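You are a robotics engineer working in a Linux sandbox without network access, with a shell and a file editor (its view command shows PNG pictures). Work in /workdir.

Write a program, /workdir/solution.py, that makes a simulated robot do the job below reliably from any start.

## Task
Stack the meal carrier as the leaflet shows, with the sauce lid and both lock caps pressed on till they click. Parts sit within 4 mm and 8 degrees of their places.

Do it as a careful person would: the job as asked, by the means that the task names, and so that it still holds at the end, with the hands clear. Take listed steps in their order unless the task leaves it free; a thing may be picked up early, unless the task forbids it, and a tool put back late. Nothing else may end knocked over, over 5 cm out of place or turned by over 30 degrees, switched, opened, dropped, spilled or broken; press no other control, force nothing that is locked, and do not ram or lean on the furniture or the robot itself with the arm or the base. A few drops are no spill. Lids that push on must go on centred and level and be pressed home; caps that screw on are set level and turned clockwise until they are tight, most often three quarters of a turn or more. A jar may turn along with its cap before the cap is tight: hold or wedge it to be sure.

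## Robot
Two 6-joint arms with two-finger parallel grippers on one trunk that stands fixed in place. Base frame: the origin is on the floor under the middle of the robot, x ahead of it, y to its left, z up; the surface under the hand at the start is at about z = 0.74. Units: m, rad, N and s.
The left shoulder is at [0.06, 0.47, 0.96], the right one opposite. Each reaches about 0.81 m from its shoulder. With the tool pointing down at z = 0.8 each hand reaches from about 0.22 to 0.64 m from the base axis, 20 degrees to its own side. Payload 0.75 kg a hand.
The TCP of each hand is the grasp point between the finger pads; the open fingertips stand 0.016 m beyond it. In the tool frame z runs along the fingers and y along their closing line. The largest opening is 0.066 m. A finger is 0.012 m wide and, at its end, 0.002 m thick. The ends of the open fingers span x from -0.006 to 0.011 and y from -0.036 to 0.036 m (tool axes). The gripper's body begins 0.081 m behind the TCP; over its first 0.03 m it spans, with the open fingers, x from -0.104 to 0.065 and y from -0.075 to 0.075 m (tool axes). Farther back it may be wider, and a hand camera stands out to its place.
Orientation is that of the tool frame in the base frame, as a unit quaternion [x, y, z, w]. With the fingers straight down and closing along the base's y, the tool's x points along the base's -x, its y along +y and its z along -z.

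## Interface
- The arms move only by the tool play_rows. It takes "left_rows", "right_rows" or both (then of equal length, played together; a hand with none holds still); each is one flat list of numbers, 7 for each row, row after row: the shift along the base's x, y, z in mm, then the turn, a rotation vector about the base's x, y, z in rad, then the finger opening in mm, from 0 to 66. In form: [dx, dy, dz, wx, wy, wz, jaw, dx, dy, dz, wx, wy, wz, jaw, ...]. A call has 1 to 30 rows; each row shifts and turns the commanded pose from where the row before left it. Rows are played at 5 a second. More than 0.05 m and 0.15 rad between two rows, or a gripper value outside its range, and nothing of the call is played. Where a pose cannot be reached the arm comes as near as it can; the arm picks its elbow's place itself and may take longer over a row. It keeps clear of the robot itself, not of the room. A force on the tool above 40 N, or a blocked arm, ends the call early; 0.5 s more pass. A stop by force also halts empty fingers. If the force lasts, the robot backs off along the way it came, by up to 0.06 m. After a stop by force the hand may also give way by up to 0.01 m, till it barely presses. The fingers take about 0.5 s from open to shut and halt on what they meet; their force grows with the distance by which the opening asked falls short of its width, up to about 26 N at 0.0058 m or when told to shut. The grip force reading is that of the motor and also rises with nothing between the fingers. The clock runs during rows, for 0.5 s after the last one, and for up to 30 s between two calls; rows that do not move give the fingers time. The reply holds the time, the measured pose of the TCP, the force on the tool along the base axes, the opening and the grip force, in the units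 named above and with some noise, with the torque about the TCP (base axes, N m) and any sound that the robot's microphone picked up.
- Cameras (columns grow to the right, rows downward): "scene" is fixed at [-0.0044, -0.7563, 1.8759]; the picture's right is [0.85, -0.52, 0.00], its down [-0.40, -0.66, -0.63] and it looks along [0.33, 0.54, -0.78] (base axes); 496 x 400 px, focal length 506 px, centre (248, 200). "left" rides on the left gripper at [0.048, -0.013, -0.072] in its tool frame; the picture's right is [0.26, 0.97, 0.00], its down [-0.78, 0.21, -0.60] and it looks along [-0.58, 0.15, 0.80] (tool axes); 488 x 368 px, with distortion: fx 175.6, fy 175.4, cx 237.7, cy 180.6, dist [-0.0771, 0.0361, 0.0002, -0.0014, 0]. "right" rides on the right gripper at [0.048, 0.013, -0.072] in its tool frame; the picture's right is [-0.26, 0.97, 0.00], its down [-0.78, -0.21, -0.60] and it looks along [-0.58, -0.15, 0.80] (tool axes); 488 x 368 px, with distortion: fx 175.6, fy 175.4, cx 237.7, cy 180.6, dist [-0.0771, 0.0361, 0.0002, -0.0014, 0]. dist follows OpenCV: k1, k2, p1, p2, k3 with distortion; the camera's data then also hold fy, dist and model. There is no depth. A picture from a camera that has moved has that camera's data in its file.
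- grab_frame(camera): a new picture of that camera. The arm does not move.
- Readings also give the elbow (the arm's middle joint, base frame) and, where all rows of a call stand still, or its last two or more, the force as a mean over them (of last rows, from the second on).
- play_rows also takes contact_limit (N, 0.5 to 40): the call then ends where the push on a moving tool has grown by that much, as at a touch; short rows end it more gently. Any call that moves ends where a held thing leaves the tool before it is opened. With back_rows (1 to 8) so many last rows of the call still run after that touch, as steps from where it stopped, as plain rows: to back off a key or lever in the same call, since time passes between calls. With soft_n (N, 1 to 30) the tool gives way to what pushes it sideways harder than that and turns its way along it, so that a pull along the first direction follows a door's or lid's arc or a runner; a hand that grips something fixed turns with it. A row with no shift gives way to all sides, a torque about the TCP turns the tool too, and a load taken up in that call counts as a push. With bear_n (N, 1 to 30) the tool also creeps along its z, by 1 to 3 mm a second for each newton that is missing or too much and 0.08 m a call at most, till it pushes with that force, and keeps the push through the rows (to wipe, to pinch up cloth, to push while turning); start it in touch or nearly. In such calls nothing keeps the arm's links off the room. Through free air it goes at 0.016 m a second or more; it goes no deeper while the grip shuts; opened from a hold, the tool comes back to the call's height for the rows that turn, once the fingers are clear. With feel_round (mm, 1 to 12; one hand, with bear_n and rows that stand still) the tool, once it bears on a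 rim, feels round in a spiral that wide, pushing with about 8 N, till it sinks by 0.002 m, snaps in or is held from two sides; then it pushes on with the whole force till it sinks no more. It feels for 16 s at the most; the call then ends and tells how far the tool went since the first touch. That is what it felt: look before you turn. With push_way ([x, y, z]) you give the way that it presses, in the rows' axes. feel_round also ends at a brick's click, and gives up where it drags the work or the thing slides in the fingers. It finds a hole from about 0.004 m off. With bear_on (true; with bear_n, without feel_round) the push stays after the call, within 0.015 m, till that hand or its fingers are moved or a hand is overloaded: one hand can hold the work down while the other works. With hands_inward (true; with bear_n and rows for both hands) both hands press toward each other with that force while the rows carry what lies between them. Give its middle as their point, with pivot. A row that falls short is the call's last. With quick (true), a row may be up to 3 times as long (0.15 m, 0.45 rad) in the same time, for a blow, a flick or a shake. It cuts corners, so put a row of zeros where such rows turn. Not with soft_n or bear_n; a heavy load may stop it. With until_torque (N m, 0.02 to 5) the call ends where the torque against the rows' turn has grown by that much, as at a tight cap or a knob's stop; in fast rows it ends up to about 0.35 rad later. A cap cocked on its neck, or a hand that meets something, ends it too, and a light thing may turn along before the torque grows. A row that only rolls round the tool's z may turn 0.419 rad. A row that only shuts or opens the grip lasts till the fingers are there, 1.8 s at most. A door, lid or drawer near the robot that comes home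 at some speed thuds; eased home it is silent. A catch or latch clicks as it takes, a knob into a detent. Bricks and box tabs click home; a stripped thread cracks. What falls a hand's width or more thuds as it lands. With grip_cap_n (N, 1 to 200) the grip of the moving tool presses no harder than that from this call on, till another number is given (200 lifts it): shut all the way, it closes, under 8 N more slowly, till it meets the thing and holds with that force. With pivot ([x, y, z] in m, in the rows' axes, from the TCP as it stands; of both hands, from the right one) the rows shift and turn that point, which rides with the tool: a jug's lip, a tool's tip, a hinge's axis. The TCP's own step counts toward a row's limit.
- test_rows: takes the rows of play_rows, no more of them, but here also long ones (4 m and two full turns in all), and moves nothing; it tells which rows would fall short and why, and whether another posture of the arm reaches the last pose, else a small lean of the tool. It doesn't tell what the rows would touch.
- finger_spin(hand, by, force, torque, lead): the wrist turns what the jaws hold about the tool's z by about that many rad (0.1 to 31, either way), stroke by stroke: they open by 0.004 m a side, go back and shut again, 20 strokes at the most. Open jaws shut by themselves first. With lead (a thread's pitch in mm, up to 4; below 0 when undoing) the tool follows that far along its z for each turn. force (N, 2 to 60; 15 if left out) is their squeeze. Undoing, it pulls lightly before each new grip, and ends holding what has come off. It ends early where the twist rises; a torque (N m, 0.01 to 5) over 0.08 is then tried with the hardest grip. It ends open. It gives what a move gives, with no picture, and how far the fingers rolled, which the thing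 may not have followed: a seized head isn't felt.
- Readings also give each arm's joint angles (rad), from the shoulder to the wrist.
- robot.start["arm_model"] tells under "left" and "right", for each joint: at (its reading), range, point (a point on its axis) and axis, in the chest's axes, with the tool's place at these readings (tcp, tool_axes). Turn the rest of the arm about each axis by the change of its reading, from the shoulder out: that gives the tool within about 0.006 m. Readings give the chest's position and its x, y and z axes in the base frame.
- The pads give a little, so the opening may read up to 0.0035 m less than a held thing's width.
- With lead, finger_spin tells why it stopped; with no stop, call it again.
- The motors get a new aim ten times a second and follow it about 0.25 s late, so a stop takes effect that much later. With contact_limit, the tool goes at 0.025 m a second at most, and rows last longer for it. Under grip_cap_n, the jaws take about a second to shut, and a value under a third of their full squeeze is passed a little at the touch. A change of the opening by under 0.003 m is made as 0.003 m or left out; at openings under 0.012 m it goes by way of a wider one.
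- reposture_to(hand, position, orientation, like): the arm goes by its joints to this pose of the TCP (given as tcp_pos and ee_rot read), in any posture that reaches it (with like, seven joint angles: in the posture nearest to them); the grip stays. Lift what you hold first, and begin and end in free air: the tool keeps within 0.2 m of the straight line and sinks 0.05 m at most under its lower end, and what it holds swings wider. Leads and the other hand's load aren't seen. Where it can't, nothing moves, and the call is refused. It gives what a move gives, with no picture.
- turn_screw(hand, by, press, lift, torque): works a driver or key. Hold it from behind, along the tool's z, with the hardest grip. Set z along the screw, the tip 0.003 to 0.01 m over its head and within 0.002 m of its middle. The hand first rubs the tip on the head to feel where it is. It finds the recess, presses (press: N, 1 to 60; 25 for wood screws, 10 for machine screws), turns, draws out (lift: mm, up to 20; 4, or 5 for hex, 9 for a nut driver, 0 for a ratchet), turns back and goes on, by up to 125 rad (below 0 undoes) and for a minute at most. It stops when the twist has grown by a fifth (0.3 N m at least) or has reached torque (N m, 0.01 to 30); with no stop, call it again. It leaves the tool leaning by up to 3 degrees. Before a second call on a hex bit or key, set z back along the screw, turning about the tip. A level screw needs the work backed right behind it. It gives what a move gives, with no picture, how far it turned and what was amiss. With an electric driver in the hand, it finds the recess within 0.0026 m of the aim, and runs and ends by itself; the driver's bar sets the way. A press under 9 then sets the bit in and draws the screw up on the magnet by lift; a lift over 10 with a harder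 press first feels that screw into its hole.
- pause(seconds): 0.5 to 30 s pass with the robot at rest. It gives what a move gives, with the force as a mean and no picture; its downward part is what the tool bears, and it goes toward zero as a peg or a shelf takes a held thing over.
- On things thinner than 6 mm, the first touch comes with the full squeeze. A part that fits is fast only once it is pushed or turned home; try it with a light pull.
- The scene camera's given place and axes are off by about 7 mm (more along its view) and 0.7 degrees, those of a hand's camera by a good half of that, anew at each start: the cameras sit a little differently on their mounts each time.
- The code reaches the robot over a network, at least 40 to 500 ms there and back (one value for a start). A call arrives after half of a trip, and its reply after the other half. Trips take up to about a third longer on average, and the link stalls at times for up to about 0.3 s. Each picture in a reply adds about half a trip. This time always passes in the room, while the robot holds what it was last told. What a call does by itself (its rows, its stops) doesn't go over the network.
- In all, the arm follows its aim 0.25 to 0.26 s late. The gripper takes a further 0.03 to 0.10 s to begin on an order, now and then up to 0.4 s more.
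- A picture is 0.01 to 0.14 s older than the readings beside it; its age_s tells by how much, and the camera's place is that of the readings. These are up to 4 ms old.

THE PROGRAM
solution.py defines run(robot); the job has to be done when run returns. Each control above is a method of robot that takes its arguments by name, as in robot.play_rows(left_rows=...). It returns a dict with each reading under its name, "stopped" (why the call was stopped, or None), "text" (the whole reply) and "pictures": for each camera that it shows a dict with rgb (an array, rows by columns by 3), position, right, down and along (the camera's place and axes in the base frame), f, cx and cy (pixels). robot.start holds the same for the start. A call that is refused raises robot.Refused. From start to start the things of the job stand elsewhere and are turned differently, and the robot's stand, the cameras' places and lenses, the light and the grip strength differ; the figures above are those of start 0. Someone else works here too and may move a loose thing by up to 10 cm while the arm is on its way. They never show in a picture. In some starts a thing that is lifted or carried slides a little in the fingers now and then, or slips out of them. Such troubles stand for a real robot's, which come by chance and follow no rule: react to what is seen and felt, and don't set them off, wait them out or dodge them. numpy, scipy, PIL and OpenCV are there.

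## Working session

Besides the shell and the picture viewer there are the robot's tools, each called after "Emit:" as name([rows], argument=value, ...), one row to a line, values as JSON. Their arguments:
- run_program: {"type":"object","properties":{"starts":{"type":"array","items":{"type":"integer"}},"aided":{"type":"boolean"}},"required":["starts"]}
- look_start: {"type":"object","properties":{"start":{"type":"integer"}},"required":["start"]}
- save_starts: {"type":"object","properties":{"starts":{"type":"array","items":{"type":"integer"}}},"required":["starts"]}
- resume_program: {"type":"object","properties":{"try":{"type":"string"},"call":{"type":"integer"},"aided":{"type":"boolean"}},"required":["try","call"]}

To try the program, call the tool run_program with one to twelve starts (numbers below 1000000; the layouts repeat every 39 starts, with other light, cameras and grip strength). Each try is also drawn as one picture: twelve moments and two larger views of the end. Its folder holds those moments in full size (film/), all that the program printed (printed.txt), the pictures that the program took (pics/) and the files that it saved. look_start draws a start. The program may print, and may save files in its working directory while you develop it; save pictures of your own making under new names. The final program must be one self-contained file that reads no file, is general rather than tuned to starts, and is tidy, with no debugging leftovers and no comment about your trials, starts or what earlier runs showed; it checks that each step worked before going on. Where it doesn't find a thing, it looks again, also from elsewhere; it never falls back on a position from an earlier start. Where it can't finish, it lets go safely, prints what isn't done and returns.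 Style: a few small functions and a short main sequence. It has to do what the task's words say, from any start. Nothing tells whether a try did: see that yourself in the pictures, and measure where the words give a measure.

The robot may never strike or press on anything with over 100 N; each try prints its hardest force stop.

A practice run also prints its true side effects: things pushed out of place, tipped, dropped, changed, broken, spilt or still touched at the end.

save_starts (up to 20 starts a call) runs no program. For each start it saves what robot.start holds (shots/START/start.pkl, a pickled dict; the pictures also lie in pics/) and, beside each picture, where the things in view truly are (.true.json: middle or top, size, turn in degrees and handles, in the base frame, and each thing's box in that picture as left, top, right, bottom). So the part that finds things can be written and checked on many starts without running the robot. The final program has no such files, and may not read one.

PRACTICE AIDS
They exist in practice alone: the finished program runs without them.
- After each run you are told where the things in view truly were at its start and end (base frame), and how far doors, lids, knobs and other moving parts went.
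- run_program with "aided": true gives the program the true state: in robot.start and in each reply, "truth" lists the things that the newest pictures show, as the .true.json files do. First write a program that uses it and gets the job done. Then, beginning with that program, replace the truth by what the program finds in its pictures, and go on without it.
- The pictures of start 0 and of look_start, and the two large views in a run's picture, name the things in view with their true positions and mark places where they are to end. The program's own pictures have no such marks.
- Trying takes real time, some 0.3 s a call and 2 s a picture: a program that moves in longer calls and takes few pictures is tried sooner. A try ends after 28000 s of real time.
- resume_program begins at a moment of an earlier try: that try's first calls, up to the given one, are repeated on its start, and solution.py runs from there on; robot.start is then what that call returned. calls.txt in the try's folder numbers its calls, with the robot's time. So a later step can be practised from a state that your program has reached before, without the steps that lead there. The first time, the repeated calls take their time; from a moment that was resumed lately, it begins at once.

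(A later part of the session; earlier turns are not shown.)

Emit:
run_program(starts=[234,235,237,240,243,245,247,250], aided=true)

```text
start 234: the program ran to its end; ended at 825 s after 369 calls; force stops 0; side effects: none; picture: runs/034_start234/film.png
truly, at the start (base frame, m): carrier frame middle [0.535, 0.021, 0.839], turned 15.0 degrees; blue carrier pot middle [0.328, 0.234, 0.767], turned -77.0 degrees; yellow carrier pot middle [0.535, 0.222, 0.767], turned -124.0 degrees; red carrier pot middle [0.518, 0.421, 0.767], turned 176.0 degrees; carrier lid middle [0.312, -0.123, 0.748], turned -87.0 degrees; carrier lid middle [0.579, -0.147, 0.748], turned 0.0 degrees; carrier lid middle [0.325, -0.267, 0.748], turned 4.0 degrees; pot divider middle [0.604, -0.316, 0.766], turned -60.0 degrees; sauce tub middle [0.318, -0.412, 0.754], turned 57.0 degrees; carrier handle middle [0.364, 0.036, 0.762], turned -65.0 degrees; sauce lid middle [0.539, -0.292, 0.754], turned 122.0 degrees; lock cap middle [0.481, -0.113, 0.75], turned -116.0 degrees; lock cap middle [0.396, -0.422, 0.75], turned 42.0 degrees; drying board middle [0.56, -0.341, 0.751], turned -60.0 degrees
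truly, at the end (base frame, m): carrier frame middle [0.318, 0.012, 0.839], turned 0.0 degrees; blue carrier pot middle [0.319, 0.011, 0.772], turned 0.0 degrees; yellow carrier pot middle [0.535, 0.222, 0.767], turned -124.0 degrees; red carrier pot middle [0.518, 0.421, 0.767], turned 176.0 degrees; carrier lid middle [0.312, -0.123, 0.748], turned -87.0 degrees; carrier lid middle [0.525, -0.13, 0.748], turned 40.0 degrees; carrier lid middle [0.325, -0.267, 0.748], turned 4.0 degrees; pot divider middle [0.319, 0.01, 0.765], turned -90.0 degrees; sauce tub middle [0.398, -0.488, 0.754], turned 101.0 degrees; carrier handle middle [0.384, 0.359, 0.762], turned -29.0 degrees; sauce lid middle [0.539, -0.292, 0.754], turned 122.0 degrees; lock cap middle [0.446, -0.245, 0.75], turned 148.0 degrees; lock cap middle [0.432, -0.408, 0.75], turned -87.0 degrees; white pizza box lid flap middle [0.4, -0.625, 0.741], turned to 0.0 degrees (shut 90.0, open 0.0); drying board middle [0.56, -0.341, 0.751], turned -61.0 degrees; white pizza box left lid wing middle [0.304, -0.722, 0.741], turned to 0.0 degrees (shut 90.0, open 0.0)
truly, parts that move: white pizza box lid flap turns from 90 (shut) to 0 (open) degrees: 0 at the start, 0 to 0 on the way, 0 at the end; white pizza box left lid wing turns from 90 (shut) to 0 (open) degrees: 0 at the start, 0 to 0 on the way, 0 at the end; white pizza box right lid wing turns from 90 (shut) to 0 (open) degrees: 0 at the start, 0 to 0 on the way, 0 at the end; white pizza box lid turns from 90 (shut) to 0 (open) degrees: 0 at the start, 0 to 0 on the way, 0 at the end; white pizza box right back ear turns from 90 (shut) to 0 (open) degrees: 0 at the start, 0 to 0 on the way, 0 at the end
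divider: dropped on purpose
lock cap: dropped on purpose
lock cap: dropped on purpose
lock cap: not righted
sauce tub: dropped on purpose

start 235: the program ran to its end; ended at 771 s after 359 calls; force stops 0; side effects: none; picture: runs/034_start235/film.png
truly, at the start (base frame, m): carrier frame middle [0.533, 0.036, 0.839], turned -172.0 degrees; blue carrier pot middle [0.386, 0.286, 0.767], turned 174.0 degrees; yellow carrier pot middle [0.592, 0.227, 0.767], turned 25.0 degrees; red carrier pot middle [0.528, 0.466, 0.767], turned 28.0 degrees; carrier lid middle [0.332, -0.136, 0.748], turned -92.0 degrees; carrier lid middle [0.607, -0.143, 0.748], turned -61.0 degrees; carrier lid middle [0.397, -0.35, 0.748], turned -103.0 degrees; pot divider middle [0.627, -0.326, 0.766], turned -89.0 degrees; sauce tub middle [0.587, -0.45, 0.754], turned 136.0 degrees; carrier handle middle [0.297, 0.056, 0.762], turned -100.0 degrees; sauce lid middle [0.377, -0.017, 0.745], turned 109.0 degrees; lock cap middle [0.557, -0.272, 0.759], turned -56.0 degrees; lock cap middle [0.678, -0.341, 0.749], turned -88.0 degrees; drying board middle [0.577, -0.327, 0.751], turned -89.0 degrees
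truly, at the end (base frame, m): carrier frame middle [0.316, -0.002, 0.839], turned -174.0 degrees; blue carrier pot middle [0.316, -0.003, 0.772], turned -174.0 degrees; yellow carrier pot middle [0.592, 0.227, 0.767], turned 25.0 degrees; red carrier pot middle [0.528, 0.466, 0.767], turned 28.0 degrees; carrier lid middle [0.332, -0.136, 0.748], turned -92.0 degrees; carrier lid middle [0.607, -0.143, 0.748], turned -61.0 degrees; carrier lid middle [0.397, -0.35, 0.748], turned -103.0 degrees; pot divider middle [0.316, -0.003, 0.765], turned -85.0 degrees; sauce tub middle [0.518, -0.097, 0.754], turned 131.0 degrees; carrier handle middle [0.388, 0.485, 0.762], turned 61.0 degrees; sauce lid middle [0.467, -0.175, 0.745], turned 69.0 degrees; lock cap middle [0.317, -0.431, 0.75], turned -2.0 degrees; lock cap middle [0.316, -0.258, 0.75], turned 144.0 degrees; white pizza box lid flap middle [0.45, -0.625, 0.741], turned to 0.0 degrees (shut 90.0, open 0.0); white pizza box left lid wing middle [0.354, -0.722, 0.741], turned to 0.0 degrees (shut 90.0, open 0.0); drying board middle [0.576, -0.327, 0.751], turned -89.0 degrees
truly, parts that move: white pizza box lid flap turns from 90 (shut) to 0 (open) degrees: 0 at the start, 0 to 0 on the way, 0 at the end; white pizza box left lid wing turns from 90 (shut) to 0 (open) degrees: 0 at the start, 0 to 0 on the way, 0 at the end; white pizza box right lid wing turns from 90 (shut) to 0 (open) degrees: 0 at the start, 0 to 0 on the way, 0 at the end; white pizza box lid turns from 90 (shut) to 0 (open) degrees: 0 at the start, 0 to 0 on the way, 0 at the end
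lock cap: dropped on purpose
lock cap: it is not where it was
lock cap: dropped on purpose
sauce tub: dropped on purpose

start 237: the program ran to its end; ended at 483 s after 256 calls; force stops 0; side effects: none; picture: runs/034_start237/film.png
truly, at the start (base frame, m): carrier frame middle [0.489, 0.124, 0.839], turned -176.0 degrees; blue carrier pot middle [0.353, 0.352, 0.767], turned 59.0 degrees; yellow carrier pot middle [0.564, 0.359, 0.767], turned 93.0 degrees; red carrier pot middle [0.362, 0.542, 0.767], turned 169.0 degrees; carrier lid middle [0.351, -0.029, 0.748], turned -96.0 degrees; carrier lid middle [0.503, -0.02, 0.748], turned -89.0 degrees; carrier lid middle [0.317, -0.248, 0.748], turned -91.0 degrees; pot divider middle [0.538, -0.201, 0.766], turned -86.0 degrees; sauce tub middle [0.475, -0.122, 0.761], turned -87.0 degrees; carrier handle middle [0.317, 0.135, 0.762], turned -78.0 degrees; sauce lid middle [0.614, -0.061, 0.745], turned -37.0 degrees; lock cap middle [0.495, -0.386, 0.75], turned -64.0 degrees; lock cap middle [0.591, -0.336, 0.75], turned -97.0 degrees; drying board middle [0.488, -0.204, 0.751], turned -86.0 degrees
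truly, at the end (base frame, m): carrier frame middle [0.31, -0.005, 0.839], turned -148.0 degrees; blue carrier pot middle [0.31, -0.006, 0.772], turned -148.0 degrees; yellow carrier pot middle [0.564, 0.359, 0.767], turned 93.0 degrees; red carrier pot middle [0.362, 0.542, 0.767], turned 169.0 degrees; carrier lid middle [0.418, -0.354, 0.748], turned 23.0 degrees; carrier lid middle [0.58, 0.552, 0.748], turned -109.0 degrees; carrier lid middle [0.317, -0.248, 0.748], turned -91.0 degrees; pot divider middle [0.311, -0.006, 0.765], turned -58.0 degrees; sauce tub middle [0.498, -0.104, 0.754], turned -106.0 degrees; carrier handle middle [0.4, 0.238, 0.762], turned 30.0 degrees; sauce lid middle [0.614, -0.061, 0.745], turned -37.0 degrees; lock cap middle [0.487, -0.458, 0.75], turned -53.0 degrees; lock cap middle [0.582, -0.376, 0.75], turned -102.0 degrees; white pizza box lid flap middle [0.4, -0.525, 0.741], turned to 0.0 degrees (shut 90.0, open 0.0); white pizza box left lid wing middle [0.304, -0.622, 0.741], turned to 0.0 degrees (shut 90.0, open 0.0); white pizza box lid middle [0.4, -0.625, 0.741], turned to 0.0 degrees (shut 90.0, open 0.0)
truly, parts that move: white pizza box lid flap turns from 90 (shut) to 0 (open) degrees: 0 at the start, 0 to 0 on the way, 0 at the end; white pizza box left lid wing turns from 90 (shut) to 0 (open) degrees: 0 at the start, 0 to 0 on the way, 0 at the end; white pizza box lid turns from 90 (shut) to 0 (open) degrees: 0 at the start, 0 to 0 on the way, 0 at the end; white pizza box right lid wing turns from 90 (shut) to 0 (open) degrees: 0 at the start, 0 to 0 on the way, 0 at the end
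divider: dropped on purpose
lock cap: dropped on purpose
lock cap: dropped on purpose
sauce tub: dropped on purpose

start 240: the program ran to its end; ended at 406 s after 204 calls; force stops 0; side effects: none; picture: runs/034_start240/film.png
truly, at the start (base frame, m): carrier frame middle [0.497, -0.049, 0.839], turned -89.0 degrees; blue carrier pot middle [0.45, 0.163, 0.767], turned -95.0 degrees; yellow carrier pot middle [0.604, 0.178, 0.767], turned 85.0 degrees; red carrier pot middle [0.458, 0.362, 0.767], turned -11.0 degrees; carrier lid middle [0.355, -0.218, 0.748], turned -78.0 degrees; carrier lid middle [0.638, -0.036, 0.748], turned -179.0 degrees; carrier lid middle [0.334, -0.373, 0.748], turned -177.0 degrees; pot divider middle [0.664, -0.353, 0.766], turned -93.0 degrees; sauce tub middle [0.548, -0.484, 0.754], turned 134.0 degrees; carrier handle middle [0.331, 0.046, 0.762], turned 76.0 degrees; sauce lid middle [0.586, -0.187, 0.745], turned 31.0 degrees; lock cap middle [0.481, -0.312, 0.75], turned -100.0 degrees; lock cap middle [0.461, -0.371, 0.75], turned 125.0 degrees; drying board middle [0.614, -0.35, 0.751], turned -93.0 degrees
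truly, at the end (base frame, m): carrier frame middle [0.313, 0.008, 0.839], turned -25.0 degrees; blue carrier pot middle [0.315, 0.009, 0.772], turned -25.0 degrees; yellow carrier pot middle [0.604, 0.178, 0.767], turned 85.0 degrees; red carrier pot middle [0.458, 0.362, 0.767], turned -11.0 degrees; carrier lid middle [0.355, -0.218, 0.748], turned -78.0 degrees; carrier lid middle [0.638, -0.036, 0.748], turned -179.0 degrees; carrier lid middle [0.334, -0.373, 0.748], turned -177.0 degrees; pot divider middle [0.315, 0.009, 0.765], turned -115.0 degrees; sauce tub middle [0.507, -0.46, 0.754], turned 119.0 degrees; carrier handle middle [0.316, 0.221, 0.762], turned 30.0 degrees; sauce lid middle [0.586, -0.187, 0.745], turned 31.0 degrees; lock cap middle [0.496, -0.199, 0.75], turned -113.0 degrees; lock cap middle [0.436, -0.256, 0.75], turned -112.0 degrees; white pizza box lid flap middle [0.45, -0.675, 0.741], turned to 0.0 degrees (shut 90.0, open 0.0); drying board middle [0.614, -0.35, 0.751], turned -93.0 degrees
truly, parts that move: white pizza box lid flap turns from 90 (shut) to 0 (open) degrees: 0 at the start, 0 to 0 on the way, 0 at the end; white pizza box right lid wing turns from 90 (shut) to 0 (open) degrees: 0 at the start, 0 to 0 on the way, 0 at the end; white pizza box lid turns from 90 (shut) to 0 (open) degrees: 0 at the start, 0 to 0 on the way, 0 at the end
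lock cap: dropped on purpose
lock cap: dropped on purpose
sauce tub: dropped on purpose

start 243: the program ran to its end; ended at 921 s after 427 calls; force stops 0; side effects: none; picture: runs/034_start243/film.png
truly, at the start (base frame, m): carrier frame middle [0.506, 0.064, 0.839], turned 109.0 degrees; blue carrier pot middle [0.314, 0.249, 0.767], turned -118.0 degrees; yellow carrier pot middle [0.515, 0.254, 0.767], turned -168.0 degrees; red carrier pot middle [0.477, 0.438, 0.767], turned -10.0 degrees; carrier lid middle [0.356, -0.136, 0.748], turned -89.0 degrees; carrier lid middle [0.49, -0.135, 0.748], turned -90.0 degrees; carrier lid middle [0.316, -0.304, 0.748], turned -95.0 degrees; pot divider middle [0.535, -0.31, 0.766], turned -90.0 degrees; sauce tub middle [0.667, -0.329, 0.754], turned -65.0 degrees; carrier handle middle [0.311, 0.035, 0.762], turned -121.0 degrees; sauce lid middle [0.617, -0.149, 0.745], turned -114.0 degrees; lock cap middle [0.33, -0.422, 0.75], turned 167.0 degrees; lock cap middle [0.469, -0.223, 0.75], turned 52.0 degrees; drying board middle [0.485, -0.31, 0.751], turned -90.0 degrees
truly, at the end (base frame, m): carrier frame middle [0.313, 0.002, 0.839], turned 30.0 degrees; blue carrier pot middle [0.312, 0.001, 0.772], turned 30.0 degrees; yellow carrier pot middle [0.515, 0.254, 0.767], turned -168.0 degrees; red carrier pot middle [0.477, 0.438, 0.767], turned -10.0 degrees; carrier lid middle [0.356, -0.136, 0.748], turned -89.0 degrees; carrier lid middle [0.49, -0.135, 0.748], turned -90.0 degrees; carrier lid middle [0.294, -0.254, 0.748], turned -58.0 degrees; pot divider middle [0.313, 0.0, 0.765], turned 120.0 degrees; sauce tub middle [0.525, -0.468, 0.754], turned -44.0 degrees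; carrier handle middle [0.619, 0.455, 0.762], turned 120.0 degrees; sauce lid middle [0.617, -0.149, 0.745], turned -114.0 degrees; lock cap middle [0.617, -0.391, 0.75], turned 28.0 degrees; lock cap middle [0.348, -0.39, 0.749], turned 16.0 degrees; white pizza box lid flap middle [0.4, -0.625, 0.741], turned to 0.0 degrees (shut 90.0, open 0.0); drying board middle [0.485, -0.31, 0.751], turned -90.0 degrees; white pizza box left lid wing middle [0.304, -0.722, 0.741], turned to 0.0 degrees (shut 90.0, open 0.0)
truly, parts that move: white pizza box lid flap turns from 90 (shut) to 0 (open) degrees: 0 at the start, 0 to 0 on the way, 0 at the end; white pizza box left lid wing turns from 90 (shut) to 0 (open) degrees: 0 at the start, 0 to 0 on the way, 0 at the end; white pizza box right lid wing turns from 90 (shut) to 0 (open) degrees: 0 at the start, 0 to 0 on the way, 0 at the end; white pizza box back wall turns from 90 (shut) to 0 (open) degrees: -0 at the start, -0 to -0 on the way, -0 at the end; white pizza box lid turns from 90 (shut) to 0 (open) degrees: 0 at the start, 0 to 0 on the way, 0 at the end; white pizza box left back ear turns from 90 (shut) to 0 (open) degrees: 0 at the start, 0 to 0 on the way, 0 at the end
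divider: dropped on purpose
lock cap: dropped on purpose
lock cap: dropped on purpose
lid: it is not where it was
lock cap: not righted
lock cap: it cannot be reached
lock cap: it cannot be reached
lock cap: it cannot be reached
FAILED gave up on the lock cap
sauce tub: dropped on purpose

start 245: the program ran to its end; ended at 843 s after 377 calls; force stops 0; side effects: cantina tub on the floor; picture: runs/034_start245/film.png
truly, at the start (base frame, m): carrier frame middle [0.604, 0.109, 0.839], turned -178.0 degrees; blue carrier pot middle [0.358, 0.287, 0.767], turned -104.0 degrees; yellow carrier pot middle [0.616, 0.306, 0.767], turned 18.0 degrees; red carrier pot middle [0.431, 0.484, 0.767], turned 169.0 degrees; carrier lid middle [0.372, -0.156, 0.748], turned -84.0 degrees; carrier lid middle [0.523, -0.088, 0.748], turned -89.0 degrees; carrier lid middle [0.358, -0.376, 0.748], turned 27.0 degrees; pot divider middle [0.585, -0.26, 0.766], turned -90.0 degrees; sauce tub middle [0.467, 0.044, 0.754], turned 116.0 degrees; carrier handle middle [0.37, 0.087, 0.762], turned -82.0 degrees; sauce lid middle [0.485, -0.34, 0.753], turned 104.0 degrees; lock cap middle [0.699, -0.193, 0.75], turned 36.0 degrees; lock cap middle [0.643, -0.129, 0.75], turned -108.0 degrees; drying board middle [0.535, -0.26, 0.751], turned -90.0 degrees
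truly, at the end (base frame, m): carrier frame middle [0.315, 0.005, 0.839], turned -159.0 degrees; blue carrier pot middle [0.315, 0.005, 0.772], turned 21.0 degrees; yellow carrier pot middle [0.616, 0.306, 0.767], turned 18.0 degrees; red carrier pot middle [0.431, 0.484, 0.767], turned 169.0 degrees; carrier lid middle [0.372, -0.156, 0.748], turned -84.0 degrees; carrier lid middle [0.523, -0.088, 0.748], turned -89.0 degrees; carrier lid middle [0.358, -0.376, 0.748], turned 27.0 degrees; pot divider middle [0.315, 0.003, 0.765], turned -69.0 degrees; sauce tub middle [0.441, 0.573, 0.014], turned 8.0 degrees; carrier handle middle [0.471, 0.267, 0.762], turned -90.0 degrees; sauce lid middle [0.482, -0.34, 0.753], turned 105.0 degrees; lock cap middle [0.597, -0.414, 0.75], turned -13.0 degrees; lock cap middle [0.456, -0.374, 0.749], turned -137.0 degrees; white pizza box lid flap middle [0.45, -0.575, 0.741], turned to 0.0 degrees (shut 90.0, open 0.0); white pizza box left lid wing middle [0.354, -0.672, 0.741], turned to 0.0 degrees (shut 90.0, open 0.0); white pizza box lid middle [0.45, -0.676, 0.741], turned to 0.0 degrees (shut 90.0, open 0.0)
truly, parts that move: white pizza box lid flap turns from 90 (shut) to 0 (open) degrees: 0 at the start, 0 to 0 on the way, 0 at the end; white pizza box left lid wing turns from 90 (shut) to 0 (open) degrees: 0 at the start, 0 to 0 on the way, 0 at the end; white pizza box lid turns from 90 (shut) to 0 (open) degrees: 0 at the start, 0 to 0 on the way, 0 at the end; white pizza box right lid wing turns from 90 (shut) to 0 (open) degrees: 0 at the start, 0 to 0 on the way, 0 at the end; white pizza box back wall turns from 90 (shut) to 0 (open) degrees: -0 at the start, -0 to -0 on the way, -0 at the end
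divider: dropped on purpose
lock cap: dropped on purpose
lock cap: dropped on purpose
sauce tub: dropped on purpose
sauce tub: the sauce tub is nowhere to be seen
sauce tub: the sauce tub is nowhere to be seen
sauce tub: the sauce tub is nowhere to be seen
sauce tub: the sauce tub is nowhere to be seen
FAILED gave up on the sauce tub

start 247: the program ran to its end; ended at 626 s after 307 calls; force stops 1, the hardest at 40 N; side effects: none; picture: runs/034_start247/film.png
truly, at the start (base frame, m): carrier frame middle [0.515, -0.005, 0.839], turned -16.0 degrees; blue carrier pot middle [0.386, 0.216, 0.767], turned -97.0 degrees; yellow carrier pot middle [0.585, 0.221, 0.767], turned 164.0 degrees; red carrier pot middle [0.469, 0.393, 0.767], turned 4.0 degrees; carrier lid middle [0.377, -0.181, 0.748], turned -90.0 degrees; carrier lid middle [0.55, -0.172, 0.748], turned -178.0 degrees; carrier lid middle [0.375, -0.319, 0.748], turned -2.0 degrees; pot divider middle [0.675, -0.334, 0.766], turned -91.0 degrees; sauce tub middle [0.622, -0.494, 0.754], turned 178.0 degrees; carrier handle middle [0.336, -0.018, 0.762], turned -82.0 degrees; sauce lid middle [0.656, -0.141, 0.745], turned 16.0 degrees; lock cap middle [0.454, -0.446, 0.75], turned 159.0 degrees; lock cap middle [0.315, -0.416, 0.75], turned -122.0 degrees; drying board middle [0.625, -0.333, 0.751], turned -91.0 degrees
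truly, at the end (base frame, m): carrier frame middle [0.32, 0.007, 0.839], turned -5.0 degrees; blue carrier pot middle [0.321, 0.006, 0.772], turned -5.0 degrees; yellow carrier pot middle [0.585, 0.221, 0.767], turned 164.0 degrees; red carrier pot middle [0.469, 0.393, 0.767], turned 4.0 degrees; carrier lid middle [0.377, -0.181, 0.748], turned -90.0 degrees; carrier lid middle [0.55, -0.172, 0.748], turned -178.0 degrees; carrier lid middle [0.375, -0.319, 0.748], turned -2.0 degrees; pot divider middle [0.321, 0.005, 0.765], turned -95.0 degrees; sauce tub middle [0.604, -0.465, 0.754], turned 144.0 degrees; carrier handle middle [0.622, 0.408, 0.762], turned -60.0 degrees; sauce lid middle [0.656, -0.141, 0.745], turned 16.0 degrees; lock cap middle [0.485, -0.491, 0.75], turned 129.0 degrees; lock cap middle [0.39, -0.458, 0.75], turned 107.0 degrees; white pizza box lid flap middle [0.45, -0.675, 0.741], turned to 0.0 degrees (shut 90.0, open 0.0)
truly, parts that move: white pizza box lid flap turns from 90 (shut) to 0 (open) degrees: 0 at the start, 0 to 0 on the way, 0 at the end; white pizza box right lid wing turns from 90 (shut) to 0 (open) degrees: 0 at the start, 0 to 0 on the way, 0 at the end; white pizza box left lid wing turns from 90 (shut) to 0 (open) degrees: 0 at the start, 0 to 0 on the way, 0 at the end; white pizza box lid turns from 90 (shut) to 0 (open) degrees: 0 at the start, 0 to 0 on the way, 0 at the end
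frame: it is not where it was
divider: dropped on purpose
lock cap: dropped on purpose
lock cap: dropped on purpose
sauce tub: dropped on purpose

start 250: the program ran to its end; ended at 664 s after 304 calls; force stops 0; side effects: none; picture: runs/034_start250/film.png
truly, at the start (base frame, m): carrier frame middle [0.51, -0.004, 0.839], turned -90.0 degrees; blue carrier pot middle [0.395, 0.187, 0.767], turned -91.0 degrees; yellow carrier pot middle [0.572, 0.162, 0.767], turned 173.0 degrees; red carrier pot middle [0.381, 0.38, 0.767], turned 179.0 degrees; carrier lid middle [0.367, -0.186, 0.748], turned -108.0 degrees; carrier lid middle [0.551, -0.191, 0.748], turned -60.0 degrees; carrier lid middle [0.338, -0.378, 0.748], turned -97.0 degrees; pot divider middle [0.585, -0.36, 0.766], turned -90.0 degrees; sauce tub middle [0.671, -0.179, 0.754], turned -168.0 degrees; carrier handle middle [0.344, -0.008, 0.762], turned 132.0 degrees; sauce lid middle [0.415, -0.499, 0.745], turned 63.0 degrees; lock cap middle [0.477, -0.363, 0.759], turned 157.0 degrees; lock cap middle [0.539, -0.387, 0.759], turned 129.0 degrees; drying board middle [0.535, -0.36, 0.751], turned -90.0 degrees
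truly, at the end (base frame, m): carrier frame middle [0.323, 0.003, 0.839], turned -14.0 degrees; blue carrier pot middle [0.323, 0.003, 0.772], turned -14.0 degrees; yellow carrier pot middle [0.572, 0.162, 0.767], turned 173.0 degrees; red carrier pot middle [0.381, 0.38, 0.767], turned 179.0 degrees; carrier lid middle [0.367, -0.186, 0.748], turned -108.0 degrees; carrier lid middle [0.551, -0.191, 0.748], turned -60.0 degrees; carrier lid middle [0.338, -0.378, 0.748], turned -97.0 degrees; pot divider middle [0.324, 0.004, 0.765], turned -104.0 degrees; sauce tub middle [0.319, -0.275, 0.754], turned 112.0 degrees; carrier handle middle [0.524, 0.339, 0.762], turned -120.0 degrees; sauce lid middle [0.415, -0.499, 0.745], turned 63.0 degrees; lock cap middle [0.453, -0.119, 0.75], turned 163.0 degrees; lock cap middle [0.417, -0.281, 0.75], turned -98.0 degrees; drying board middle [0.534, -0.36, 0.751], turned -90.0 degrees; white pizza box lid flap middle [0.45, -0.675, 0.741], turned to 0.0 degrees (shut 90.0, open 0.0)
truly, parts that move: white pizza box lid flap turns from 90 (shut) to 0 (open) degrees: 0 at the start, 0 to 0 on the way, 0 at the end; white pizza box right lid wing turns from 90 (shut) to 0 (open) degrees: 0 at the start, 0 to 0 on the way, 0 at the end; white pizza box lid turns from 90 (shut) to 0 (open) degrees: 0 at the start, 0 to 0 on the way, 0 at the end
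lock cap: dropped on purpose
lock cap: dropped on purpose
```

```bash
cd /workdir; ls; ls runs 2>/dev/null | tail -20; wc -l src/*.py; cat build.sh
```

```text
build.sh
data
dev
old
pics
runs
shots
solution.py
src
start0
tab.py
tab2.py
tab3.py
v
view.py
032_start160
032_start162
032_start171
033_start195
033_start196
033_start197
033_start198
033_start200
033_start202
033_start203
033_start204
033_start205
034_start234
034_start235
034_start237
034_start240
034_start243
034_start245
034_start247
034_start250
  157 src/1_geometry.py
  158 src/2_shapes.py
  301 src/3_vision.py
  191 src/4_arm.py
  260 src/5_world.py
  169 src/6_planner.py
  292 src/7_job.py
  317 src/8_task.py
 1845 total
#!/bin/sh
cd /workdir
if [ "$1" = final ]; then cat src/[0-9]_*.py > solution.py; else cat src/[0-9]_*.py dev/tail.py > solution.py; fi
python -c "import solution"
```

```bash
cd /workdir; cat src/1_geometry.py src/2_shapes.py
```

```text
"""Stack the meal carrier as its leaflet shows.

The parts are found by laying their known outlines over the pictures of the two hand cameras.
One Kalman filter holds the places of the parts together with the arms' own errors, so every
picture also calibrates the arm that took it. Poses are 4 x 4 matrices, in metres.
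"""
import contextlib
import functools
from collections import namedtuple

import cv2
import numpy as np
from scipy.linalg import block_diag
from scipy.sparse.csgraph import dijkstra
from scipy.spatial import ConvexHull, cKDTree
from scipy.spatial.transform import Rotation

MM = 0.001
DEG = np.pi / 180
TABLE = 0.74
DICE = np.random.default_rng(0)


# ---------------------------------------------------------------- poses

def pose(position=(0, 0, 0), turn=(0, 0, 0)):
    """Poses from positions and rotation vectors; both may be arrays."""
    position, turn = np.broadcast_arrays(np.asarray(position, float), np.asarray(turn, float))
    T = np.zeros(turn.shape[:-1] + (4, 4))
    T[..., :3, :3] = Rotation.from_rotvec(turn.reshape(-1, 3).copy()).as_matrix().reshape(turn.shape + (3,))
    T[..., :3, 3], T[..., 3, 3] = position, 1
    return T


def about(axis, angle):
    """Turns about one axis (0, 1 or 2)."""
    i, j = (axis + 1) % 3, (axis + 2) % 3
    T = np.zeros(np.shape(angle) + (4, 4))
    T[..., axis, axis] = T[..., 3, 3] = 1
    T[..., i, i] = T[..., j, j] = np.cos(angle)
    T[..., j, i], T[..., i, j] = np.sin(angle), -np.sin(angle)
    return T


def shift(x=0.0, y=0.0, z=0.0):
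    T = np.zeros(np.broadcast(x, y, z).shape + (4, 4)) + np.eye(4)
    T[..., 0, 3], T[..., 1, 3], T[..., 2, 3] = x, y, z
    return T


def twist(step):
    """The pose for a small step: three angles, then three lengths."""
    return pose(step[..., 3:], step[..., :3])


def turn_of(T):
    return Rotation.from_matrix(T[..., :3, :3]).as_rotvec()


def yaw_of(T):
    return np.arctan2(T[..., 1, 0] - T[..., 0, 1], T[..., 0, 0] + T[..., 1, 1])


def tilt_of(T):
    return np.arccos(np.clip(T[..., 2, 2], -1, 1))


def carry(T, points):
    return points @ np.swapaxes(T[..., :3, :3], -1, -2) + T[..., None, :3, 3]


def adjoint(T):
    """Takes steps in the frame T to steps in the frame that T is given in."""
    R = T[:3, :3]
    return np.block([[R, 0 * R], [np.cross(T[:3, 3], R.T).T, R]])


def size(vectors):
    return np.sqrt((vectors * vectors).sum(-1))


def unit(vectors):
    return vectors / (size(vectors)[..., None] + 1e-12)


def spread(low, high, step):
    return np.linspace(low, high, int(abs(high - low) / step) + 2)


def rim(radius, z, step):
    angle = spread(0, 2 * np.pi, step / max(radius, step))[:-1]
    return np.c_[radius * np.cos(angle), radius * np.sin(angle), z + 0 * angle]


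inv = np.linalg.inv


# ---------------------------------------------------------------- solids

class Tube:
    """A tube, or with no bore a cylinder, along the z axis of `at`. Lengths are in mm."""

    def __init__(self, radius, bore, low, high, at=np.eye(4), step=4):
        self.radius, self.bore, self.low, self.high = np.array([radius, bore, low, high]) * MM
        self.back = inv(at)
        rings = [(r, z) for r in {radius, bore} - {0} for z in spread(low, high, step)]
        rings += [(r, z) for r in spread(bore, radius, step)[:-1] for z in (low, high)]
        self.skin = carry(at, np.vstack([rim(r, z, step) for r, z in rings]) * MM)

    def hides(self, points, eye, margin=0.4 * MM):
        """Which of the points this solid, shrunk by the margin, hides from the eye."""
        start = carry(self.back, points)
        ray = carry(self.back, eye[None]) - start + 1e-9
        flat = (ray[:, :2] ** 2).sum(1)
        middle = -(start[:, :2] * ray[:, :2]).sum(1) / flat
        miss = ((start[:, :2] + middle[:, None] * ray[:, :2]) ** 2).sum(1)
        outer, inner = (np.sqrt(np.maximum(r * r - miss, 0) / flat)
                        for r in (self.radius - margin, self.bore and self.bore + margin))
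        low, high = ((z - start[:, 2]) / ray[:, 2] for z in (self.low + margin, self.high - margin))
        enter = np.maximum(np.minimum(low, high), np.maximum(middle - outer, 0))
        leave = np.minimum(np.maximum(low, high), np.minimum(middle + outer, 1))
        return (enter < leave) & ((enter < middle - inner) | (leave > middle + inner))


class Block:
    """The convex solid round some corners, given in mm."""

    def __init__(self, corners, step=4):
        hull = ConvexHull(np.array(corners) * MM)
        self.planes = np.unique(hull.equations.round(9), axis=0)
        skin = []
        for a, b, c in hull.points[hull.simplices]:
            n = int(max(size(a - b), size(b - c), size(c - a)) / (step * MM)) + 1
            i, j = np.tril_indices(n + 1)
            skin.append(a + np.outer(i / n, b - a) + np.outer(j / n, c - b))
        skin = np.vstack(skin)
        self.skin = skin[np.unique((skin / (step * MM)).round(), axis=0, return_index=True)[1]]

    def hides(self, points, eye, margin=0.4 * MM):
        height = points @ self.planes[:, :3].T + self.planes[:, 3] + margin
        climb = (eye - points) @ self.planes[:, :3].T + 1e-12
        cross = -height / climb
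        return np.where(climb < 0, cross, 0).max(1).clip(0) < np.where(climb > 0, cross, 1).min(1).clip(None, 1)


class Moved:
    """A solid at another pose."""

    def __init__(self, solid, T):
        self.solid, self.back, self.skin = solid, inv(T), carry(T, solid.skin)

    def hides(self, points, eye):
        return self.solid.hides(carry(self.back, points), carry(self.back, eye[None])[0])


def corners(xs, ys, zs):
    return [(x, y, z) for x in xs for y in ys for z in zs]


# ---------------------------------------------------------------- the parts' shapes

class Shape:
    """Solids, edges to look for and spots of known colour, in mm from the middle of the foot."""

    def __init__(self, turns=0):
        self.turns = turns    # in how many turns about z it looks the same; 0 if it is round
        self.yaws = (0, 2 * np.pi / max(turns, 1))
        self.solids, self.edges, self.spots = [], np.zeros((0, 9)), np.zeros((0, 4))
        self.skin = np.zeros((0, 3))

    def solid(self, *solids):
        self.solids += solids
        self.skin = np.vstack([self.skin] + [solid.skin for solid in solids])
        return self

    def near(self, points, eye):
        """Whether any line from these points to the eye comes near the shape."""
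        low, high = self.skin[::7].min(0), self.skin[::7].max(0)
        off = size(np.cross((low + high) / 2 - eye, unit(points - eye)))
        return (off < size(high - low) / 2 + 0.005).any()

    def edge(self, points, tangents, step, weight, radius=0):
        """Rows of point, tangent, spacing, weight and, on a cylinder's axis, the way to its outline."""
        rows = np.c_[points * MM, tangents, np.tile([step * MM, weight, radius * MM], (len(points), 1))]
        self.edges = np.vstack([self.edges, rows])
        return self

    def circle(self, radius, z, weight=1.0, x=0):
        step = np.sqrt(radius) * 0.7
        points = rim(radius, z, step)
        return self.edge(points + [x, 0, 0], np.cross([0, 0, 1], points) / radius, step, weight)

    def line(self, *path, weight=1.0, radius=0):
        for a, b in zip(np.array(path, float), np.array(path[1:], float)):
            n = int(np.sqrt(size(b - a)) * 1.5)
            points = a + np.outer(np.arange(0.5, n) / n, b - a)
            for side in {radius, -radius}:
                self.edge(points, np.tile(unit(b - a), (n, 1)), size(b - a) / n, weight, side)
        return self

    def tube(self, radius, bore, low, high, x=0, weight=1.0):
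        self.solid(Tube(radius, bore, low, high, shift(x * MM)))
        return self.line((x, 0, low), (x, 0, high), weight=weight, radius=radius) if weight else self

    def include(self, other, T):
        """Add another shape at the pose T; the first colour that comes is kept."""
        edges = np.c_[carry(T, other.edges[:, :3]), other.edges[:, 3:6] @ T[:3, :3].T, other.edges[:, 6:]]
        self.edges = np.vstack([self.edges, edges])
        if not len(self.spots):
            self.spots = np.c_[carry(T, other.spots[:, :3]), other.spots[:, 3]]
        return self.solid(*(Moved(solid, T) for solid in other.solids))

    def paint(self, colour, points):
        rows = np.c_[np.array(points) * MM, np.full(len(points), list(COLOURS).index(colour))]
        self.spots = np.vstack([self.spots, rows])
        return self


def pot_shape(colour=None):
    pot = Shape(2 if colour else 0).tube(57.4, 55.2, 0, 54.8).tube(55.2, 0, 0, 3, weight=0)
    pot.circle(57.4, 54.8).circle(55.2, 54.8).circle(57.4, 0).circle(55.2, 3, 0.3)
    if colour:
        pot.paint(colour, np.vstack([rim(57.6, 15, 20), rim(57.6, 30, 20)]))
        for x in (-71, 71):
            pot.tube(12.5, 5, 38.5, 50.4, x).circle(12.5, 50.4, x=x).circle(7, 50.4, x=x).circle(12.5, 38.5, x=x)
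    if colour == "blue":
        pot.solid(*(Block(corners((-5, 5), (47.5 * s, 55 * s), (3, 44))) for s in (-1, 1)))
    if colour == "yellow":
        pot.tube(25.4, 22, 3, 9.4, weight=0).circle(25.4, 9.4, 0.5)
    return pot


def lid_shape():
    lid = Shape().tube(58.6, 51.4, 14, 16, weight=0).tube(53, 50.5, 0, 14, weight=0).tube(51, 0, 0, 2, weight=0)
    lid.circle(58.6, 15.8).circle(51.4, 16).circle(49.4, 2, 0.5)
    return lid.tube(8.6, 0, 2, 15.6).circle(8.4, 15.5).circle(8.6, 2).paint("black", rim(5, 15.6, 5))


def frame_shape():
    frame = Shape(2).tube(61, 0, 0, 5, weight=0).solid(Block(corners((-83, 83), (-12, 12), (0, 5))))
    frame.circle(61, 4.8).circle(61, 0, 0.5)
    for s in (-1, 1):
        frame.tube(3.9, 0, 5, 197, 71 * s, 0).circle(3, 198, x=71 * s)
        frame.line(*[(71 * s, 0, z) for z in (5, 110, 160, 197)], radius=3.9)
        frame.line((60 * s, 12, 4.8), (83.3 * s, 12, 4.8), (83.3 * s, -12, 4.8), (60 * s, -12, 4.8))
    return frame


def handle_shape():
    handle = Shape(2).include(Shape().tube(8.8, 0, -35, 35), shift(z=0.0352) @ about(1, 90 * DEG))
    handle.solid(Block(corners((-62, 62), (-11.2, 11.2), (0, 7))))
    handle.paint("wood", corners(range(-30, 31, 10), (-5, 5), [42.6]))
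    for s in (-1, 1):
        handle.solid(Block(corners((35 * s, 38 * s), (-8, 8), (7, 40))))
        handle.tube(12, 5, 0, 8, 71 * s, 0).circle(12, 8, x=71 * s).circle(6.6, 8, x=71 * s).circle(12, 0, x=71 * s)
        handle.line((-62, 11.3 * s, 7), (62, 11.3 * s, 7)).line((-62, 11.2 * s, 0), (62, 11.2 * s, 0))
    return handle


def puck_shape(radius, height, colour):
    puck = Shape().tube(radius, 0, 0, height).circle(radius, height).circle(radius, 0)
    return puck.paint(colour, np.vstack([rim(radius * 0.3, height, 5), rim(radius * 0.65, height, 5)]))


def cap_shape():
    cap = Shape().tube(9.7, 0, 0, 19).tube(7.6, 0, 19, 21, weight=0)
    cap.circle(9.7, 19, 0.7).circle(7.6, 21, 0.5).circle(9.7, 0).circle(4.4, 0, 2)
    return cap.paint("black", np.vstack([rim(4, 21, 6), rim(9.8, 10, 8)]))


def divider_shape():
    divider = Shape(2).solid(Block(corners((-53.5, 53.5), (-1.6, 1.6), (0, 34))))
    for y in (-1.6, 1.6):
        divider.line((-53.5, y, 0), (-53.5, y, 34), (53.5, y, 34), (53.5, y, 0), (-53.5, y, 0))
    return divider


def board_shape():
    board = Shape(1).solid(Block(corners((-75, 75), (-80, 80), (0, 9))))
    board.solid(*(Block(corners((x - 7, x + 7), (y - 3, y + 3), (9, 23))) for x in (-40, 40) for y in (45, 55)))
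    for z, weight in ((0, 0.5), (9, 1)):
        board.line((-75, -80, z), (75, -80, z), (75, 80, z), (-75, 80, z), (-75, -80, z), weight=weight)
    return board


def leaflet_shape():
    face = [(-210, -96, 2), (210, -96, 2), (210, 53, 265), (-210, 53, 265)]
    leaflet = Shape(1).solid(Block(face + corners((-210, 210), (-92,), (0,)) + corners((-210, 210), (57,), (263,)), 8))
    leaflet.solid(Block(corners((-210, 210), (-90, 96), (0,)) + corners((-210, 210), (54,), (250,)), 10))
    leaflet.yaws = (-120 * DEG, -60 * DEG)    # it faces the robot
    marks = [(x, -97 + 149 * t, 2 + 263 * t) for x in range(-190, 191, 38) for t in (0.05, 0.95)]
    return leaflet.line(*face, face[0]).paint("white", marks)


# Mean and spread of brightness, red and blue, as logarithms against the table's colour. Yellow pales in glare.
COLOURS = {"black": [((-0.9, 0, 0.1), (0.42, 0.1, 0.11))],
           "blue": [((-0.4, -0.3, 0.48), (0.6, 0.17, 0.2))],
           "yellow": [((-0.1, 0.1, -0.8), (0.5, 0.15, 0.3)), ((0.35, -0.02, -0.45), (0.25, 0.1, 0.14))],
           "red": [((-0.5, 0.65, 0), (0.6, 0.25, 0.15))],
           "green": [((-0.2, -0.58, -0.3), (0.5, 0.17, 0.15))],
           "wood": [((-0.25, 0.24, -0.13), (0.35, 0.09, 0.1))],
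           "white": [((0.42, -0.09, 0.16), (0.22, 0.07, 0.08))]}

FINGER = [corners((0, 8), (0, 2), (16,)) + corners((19,), (3, 23), (-38,)) + corners((-25, 19), (5, 25), (-56,)),
          corners((19, 27), (4, 25), (-43, -54)) + corners((19,), (4, 25), (-37, -58)),
          corners((-19, 19), (5, 25), (-56, -76))]
GRIPPER = [corners((-17, 17), (-75, 75), (-75, -98)), corners((-104, 0), (-21, 21), (-81, -130)),
           corners((20, 66), (-35, 35), (-62, -110)), corners((-33, 33), (-36, 36), (-98, -215))]


@functools.cache
def hand_shape(opening, whole=True):
    """A gripper in its tool frame, or just its fingers, at an opening in whole mm."""
    fingers = [Block((np.array(hull) + [0, opening / 2, 0]) * [1, side, 1], 5) for hull in FINGER for side in (-1, 1)]
    return Shape().solid(*fingers, *(Block(hull, 8) for hull in GRIPPER if whole))
```

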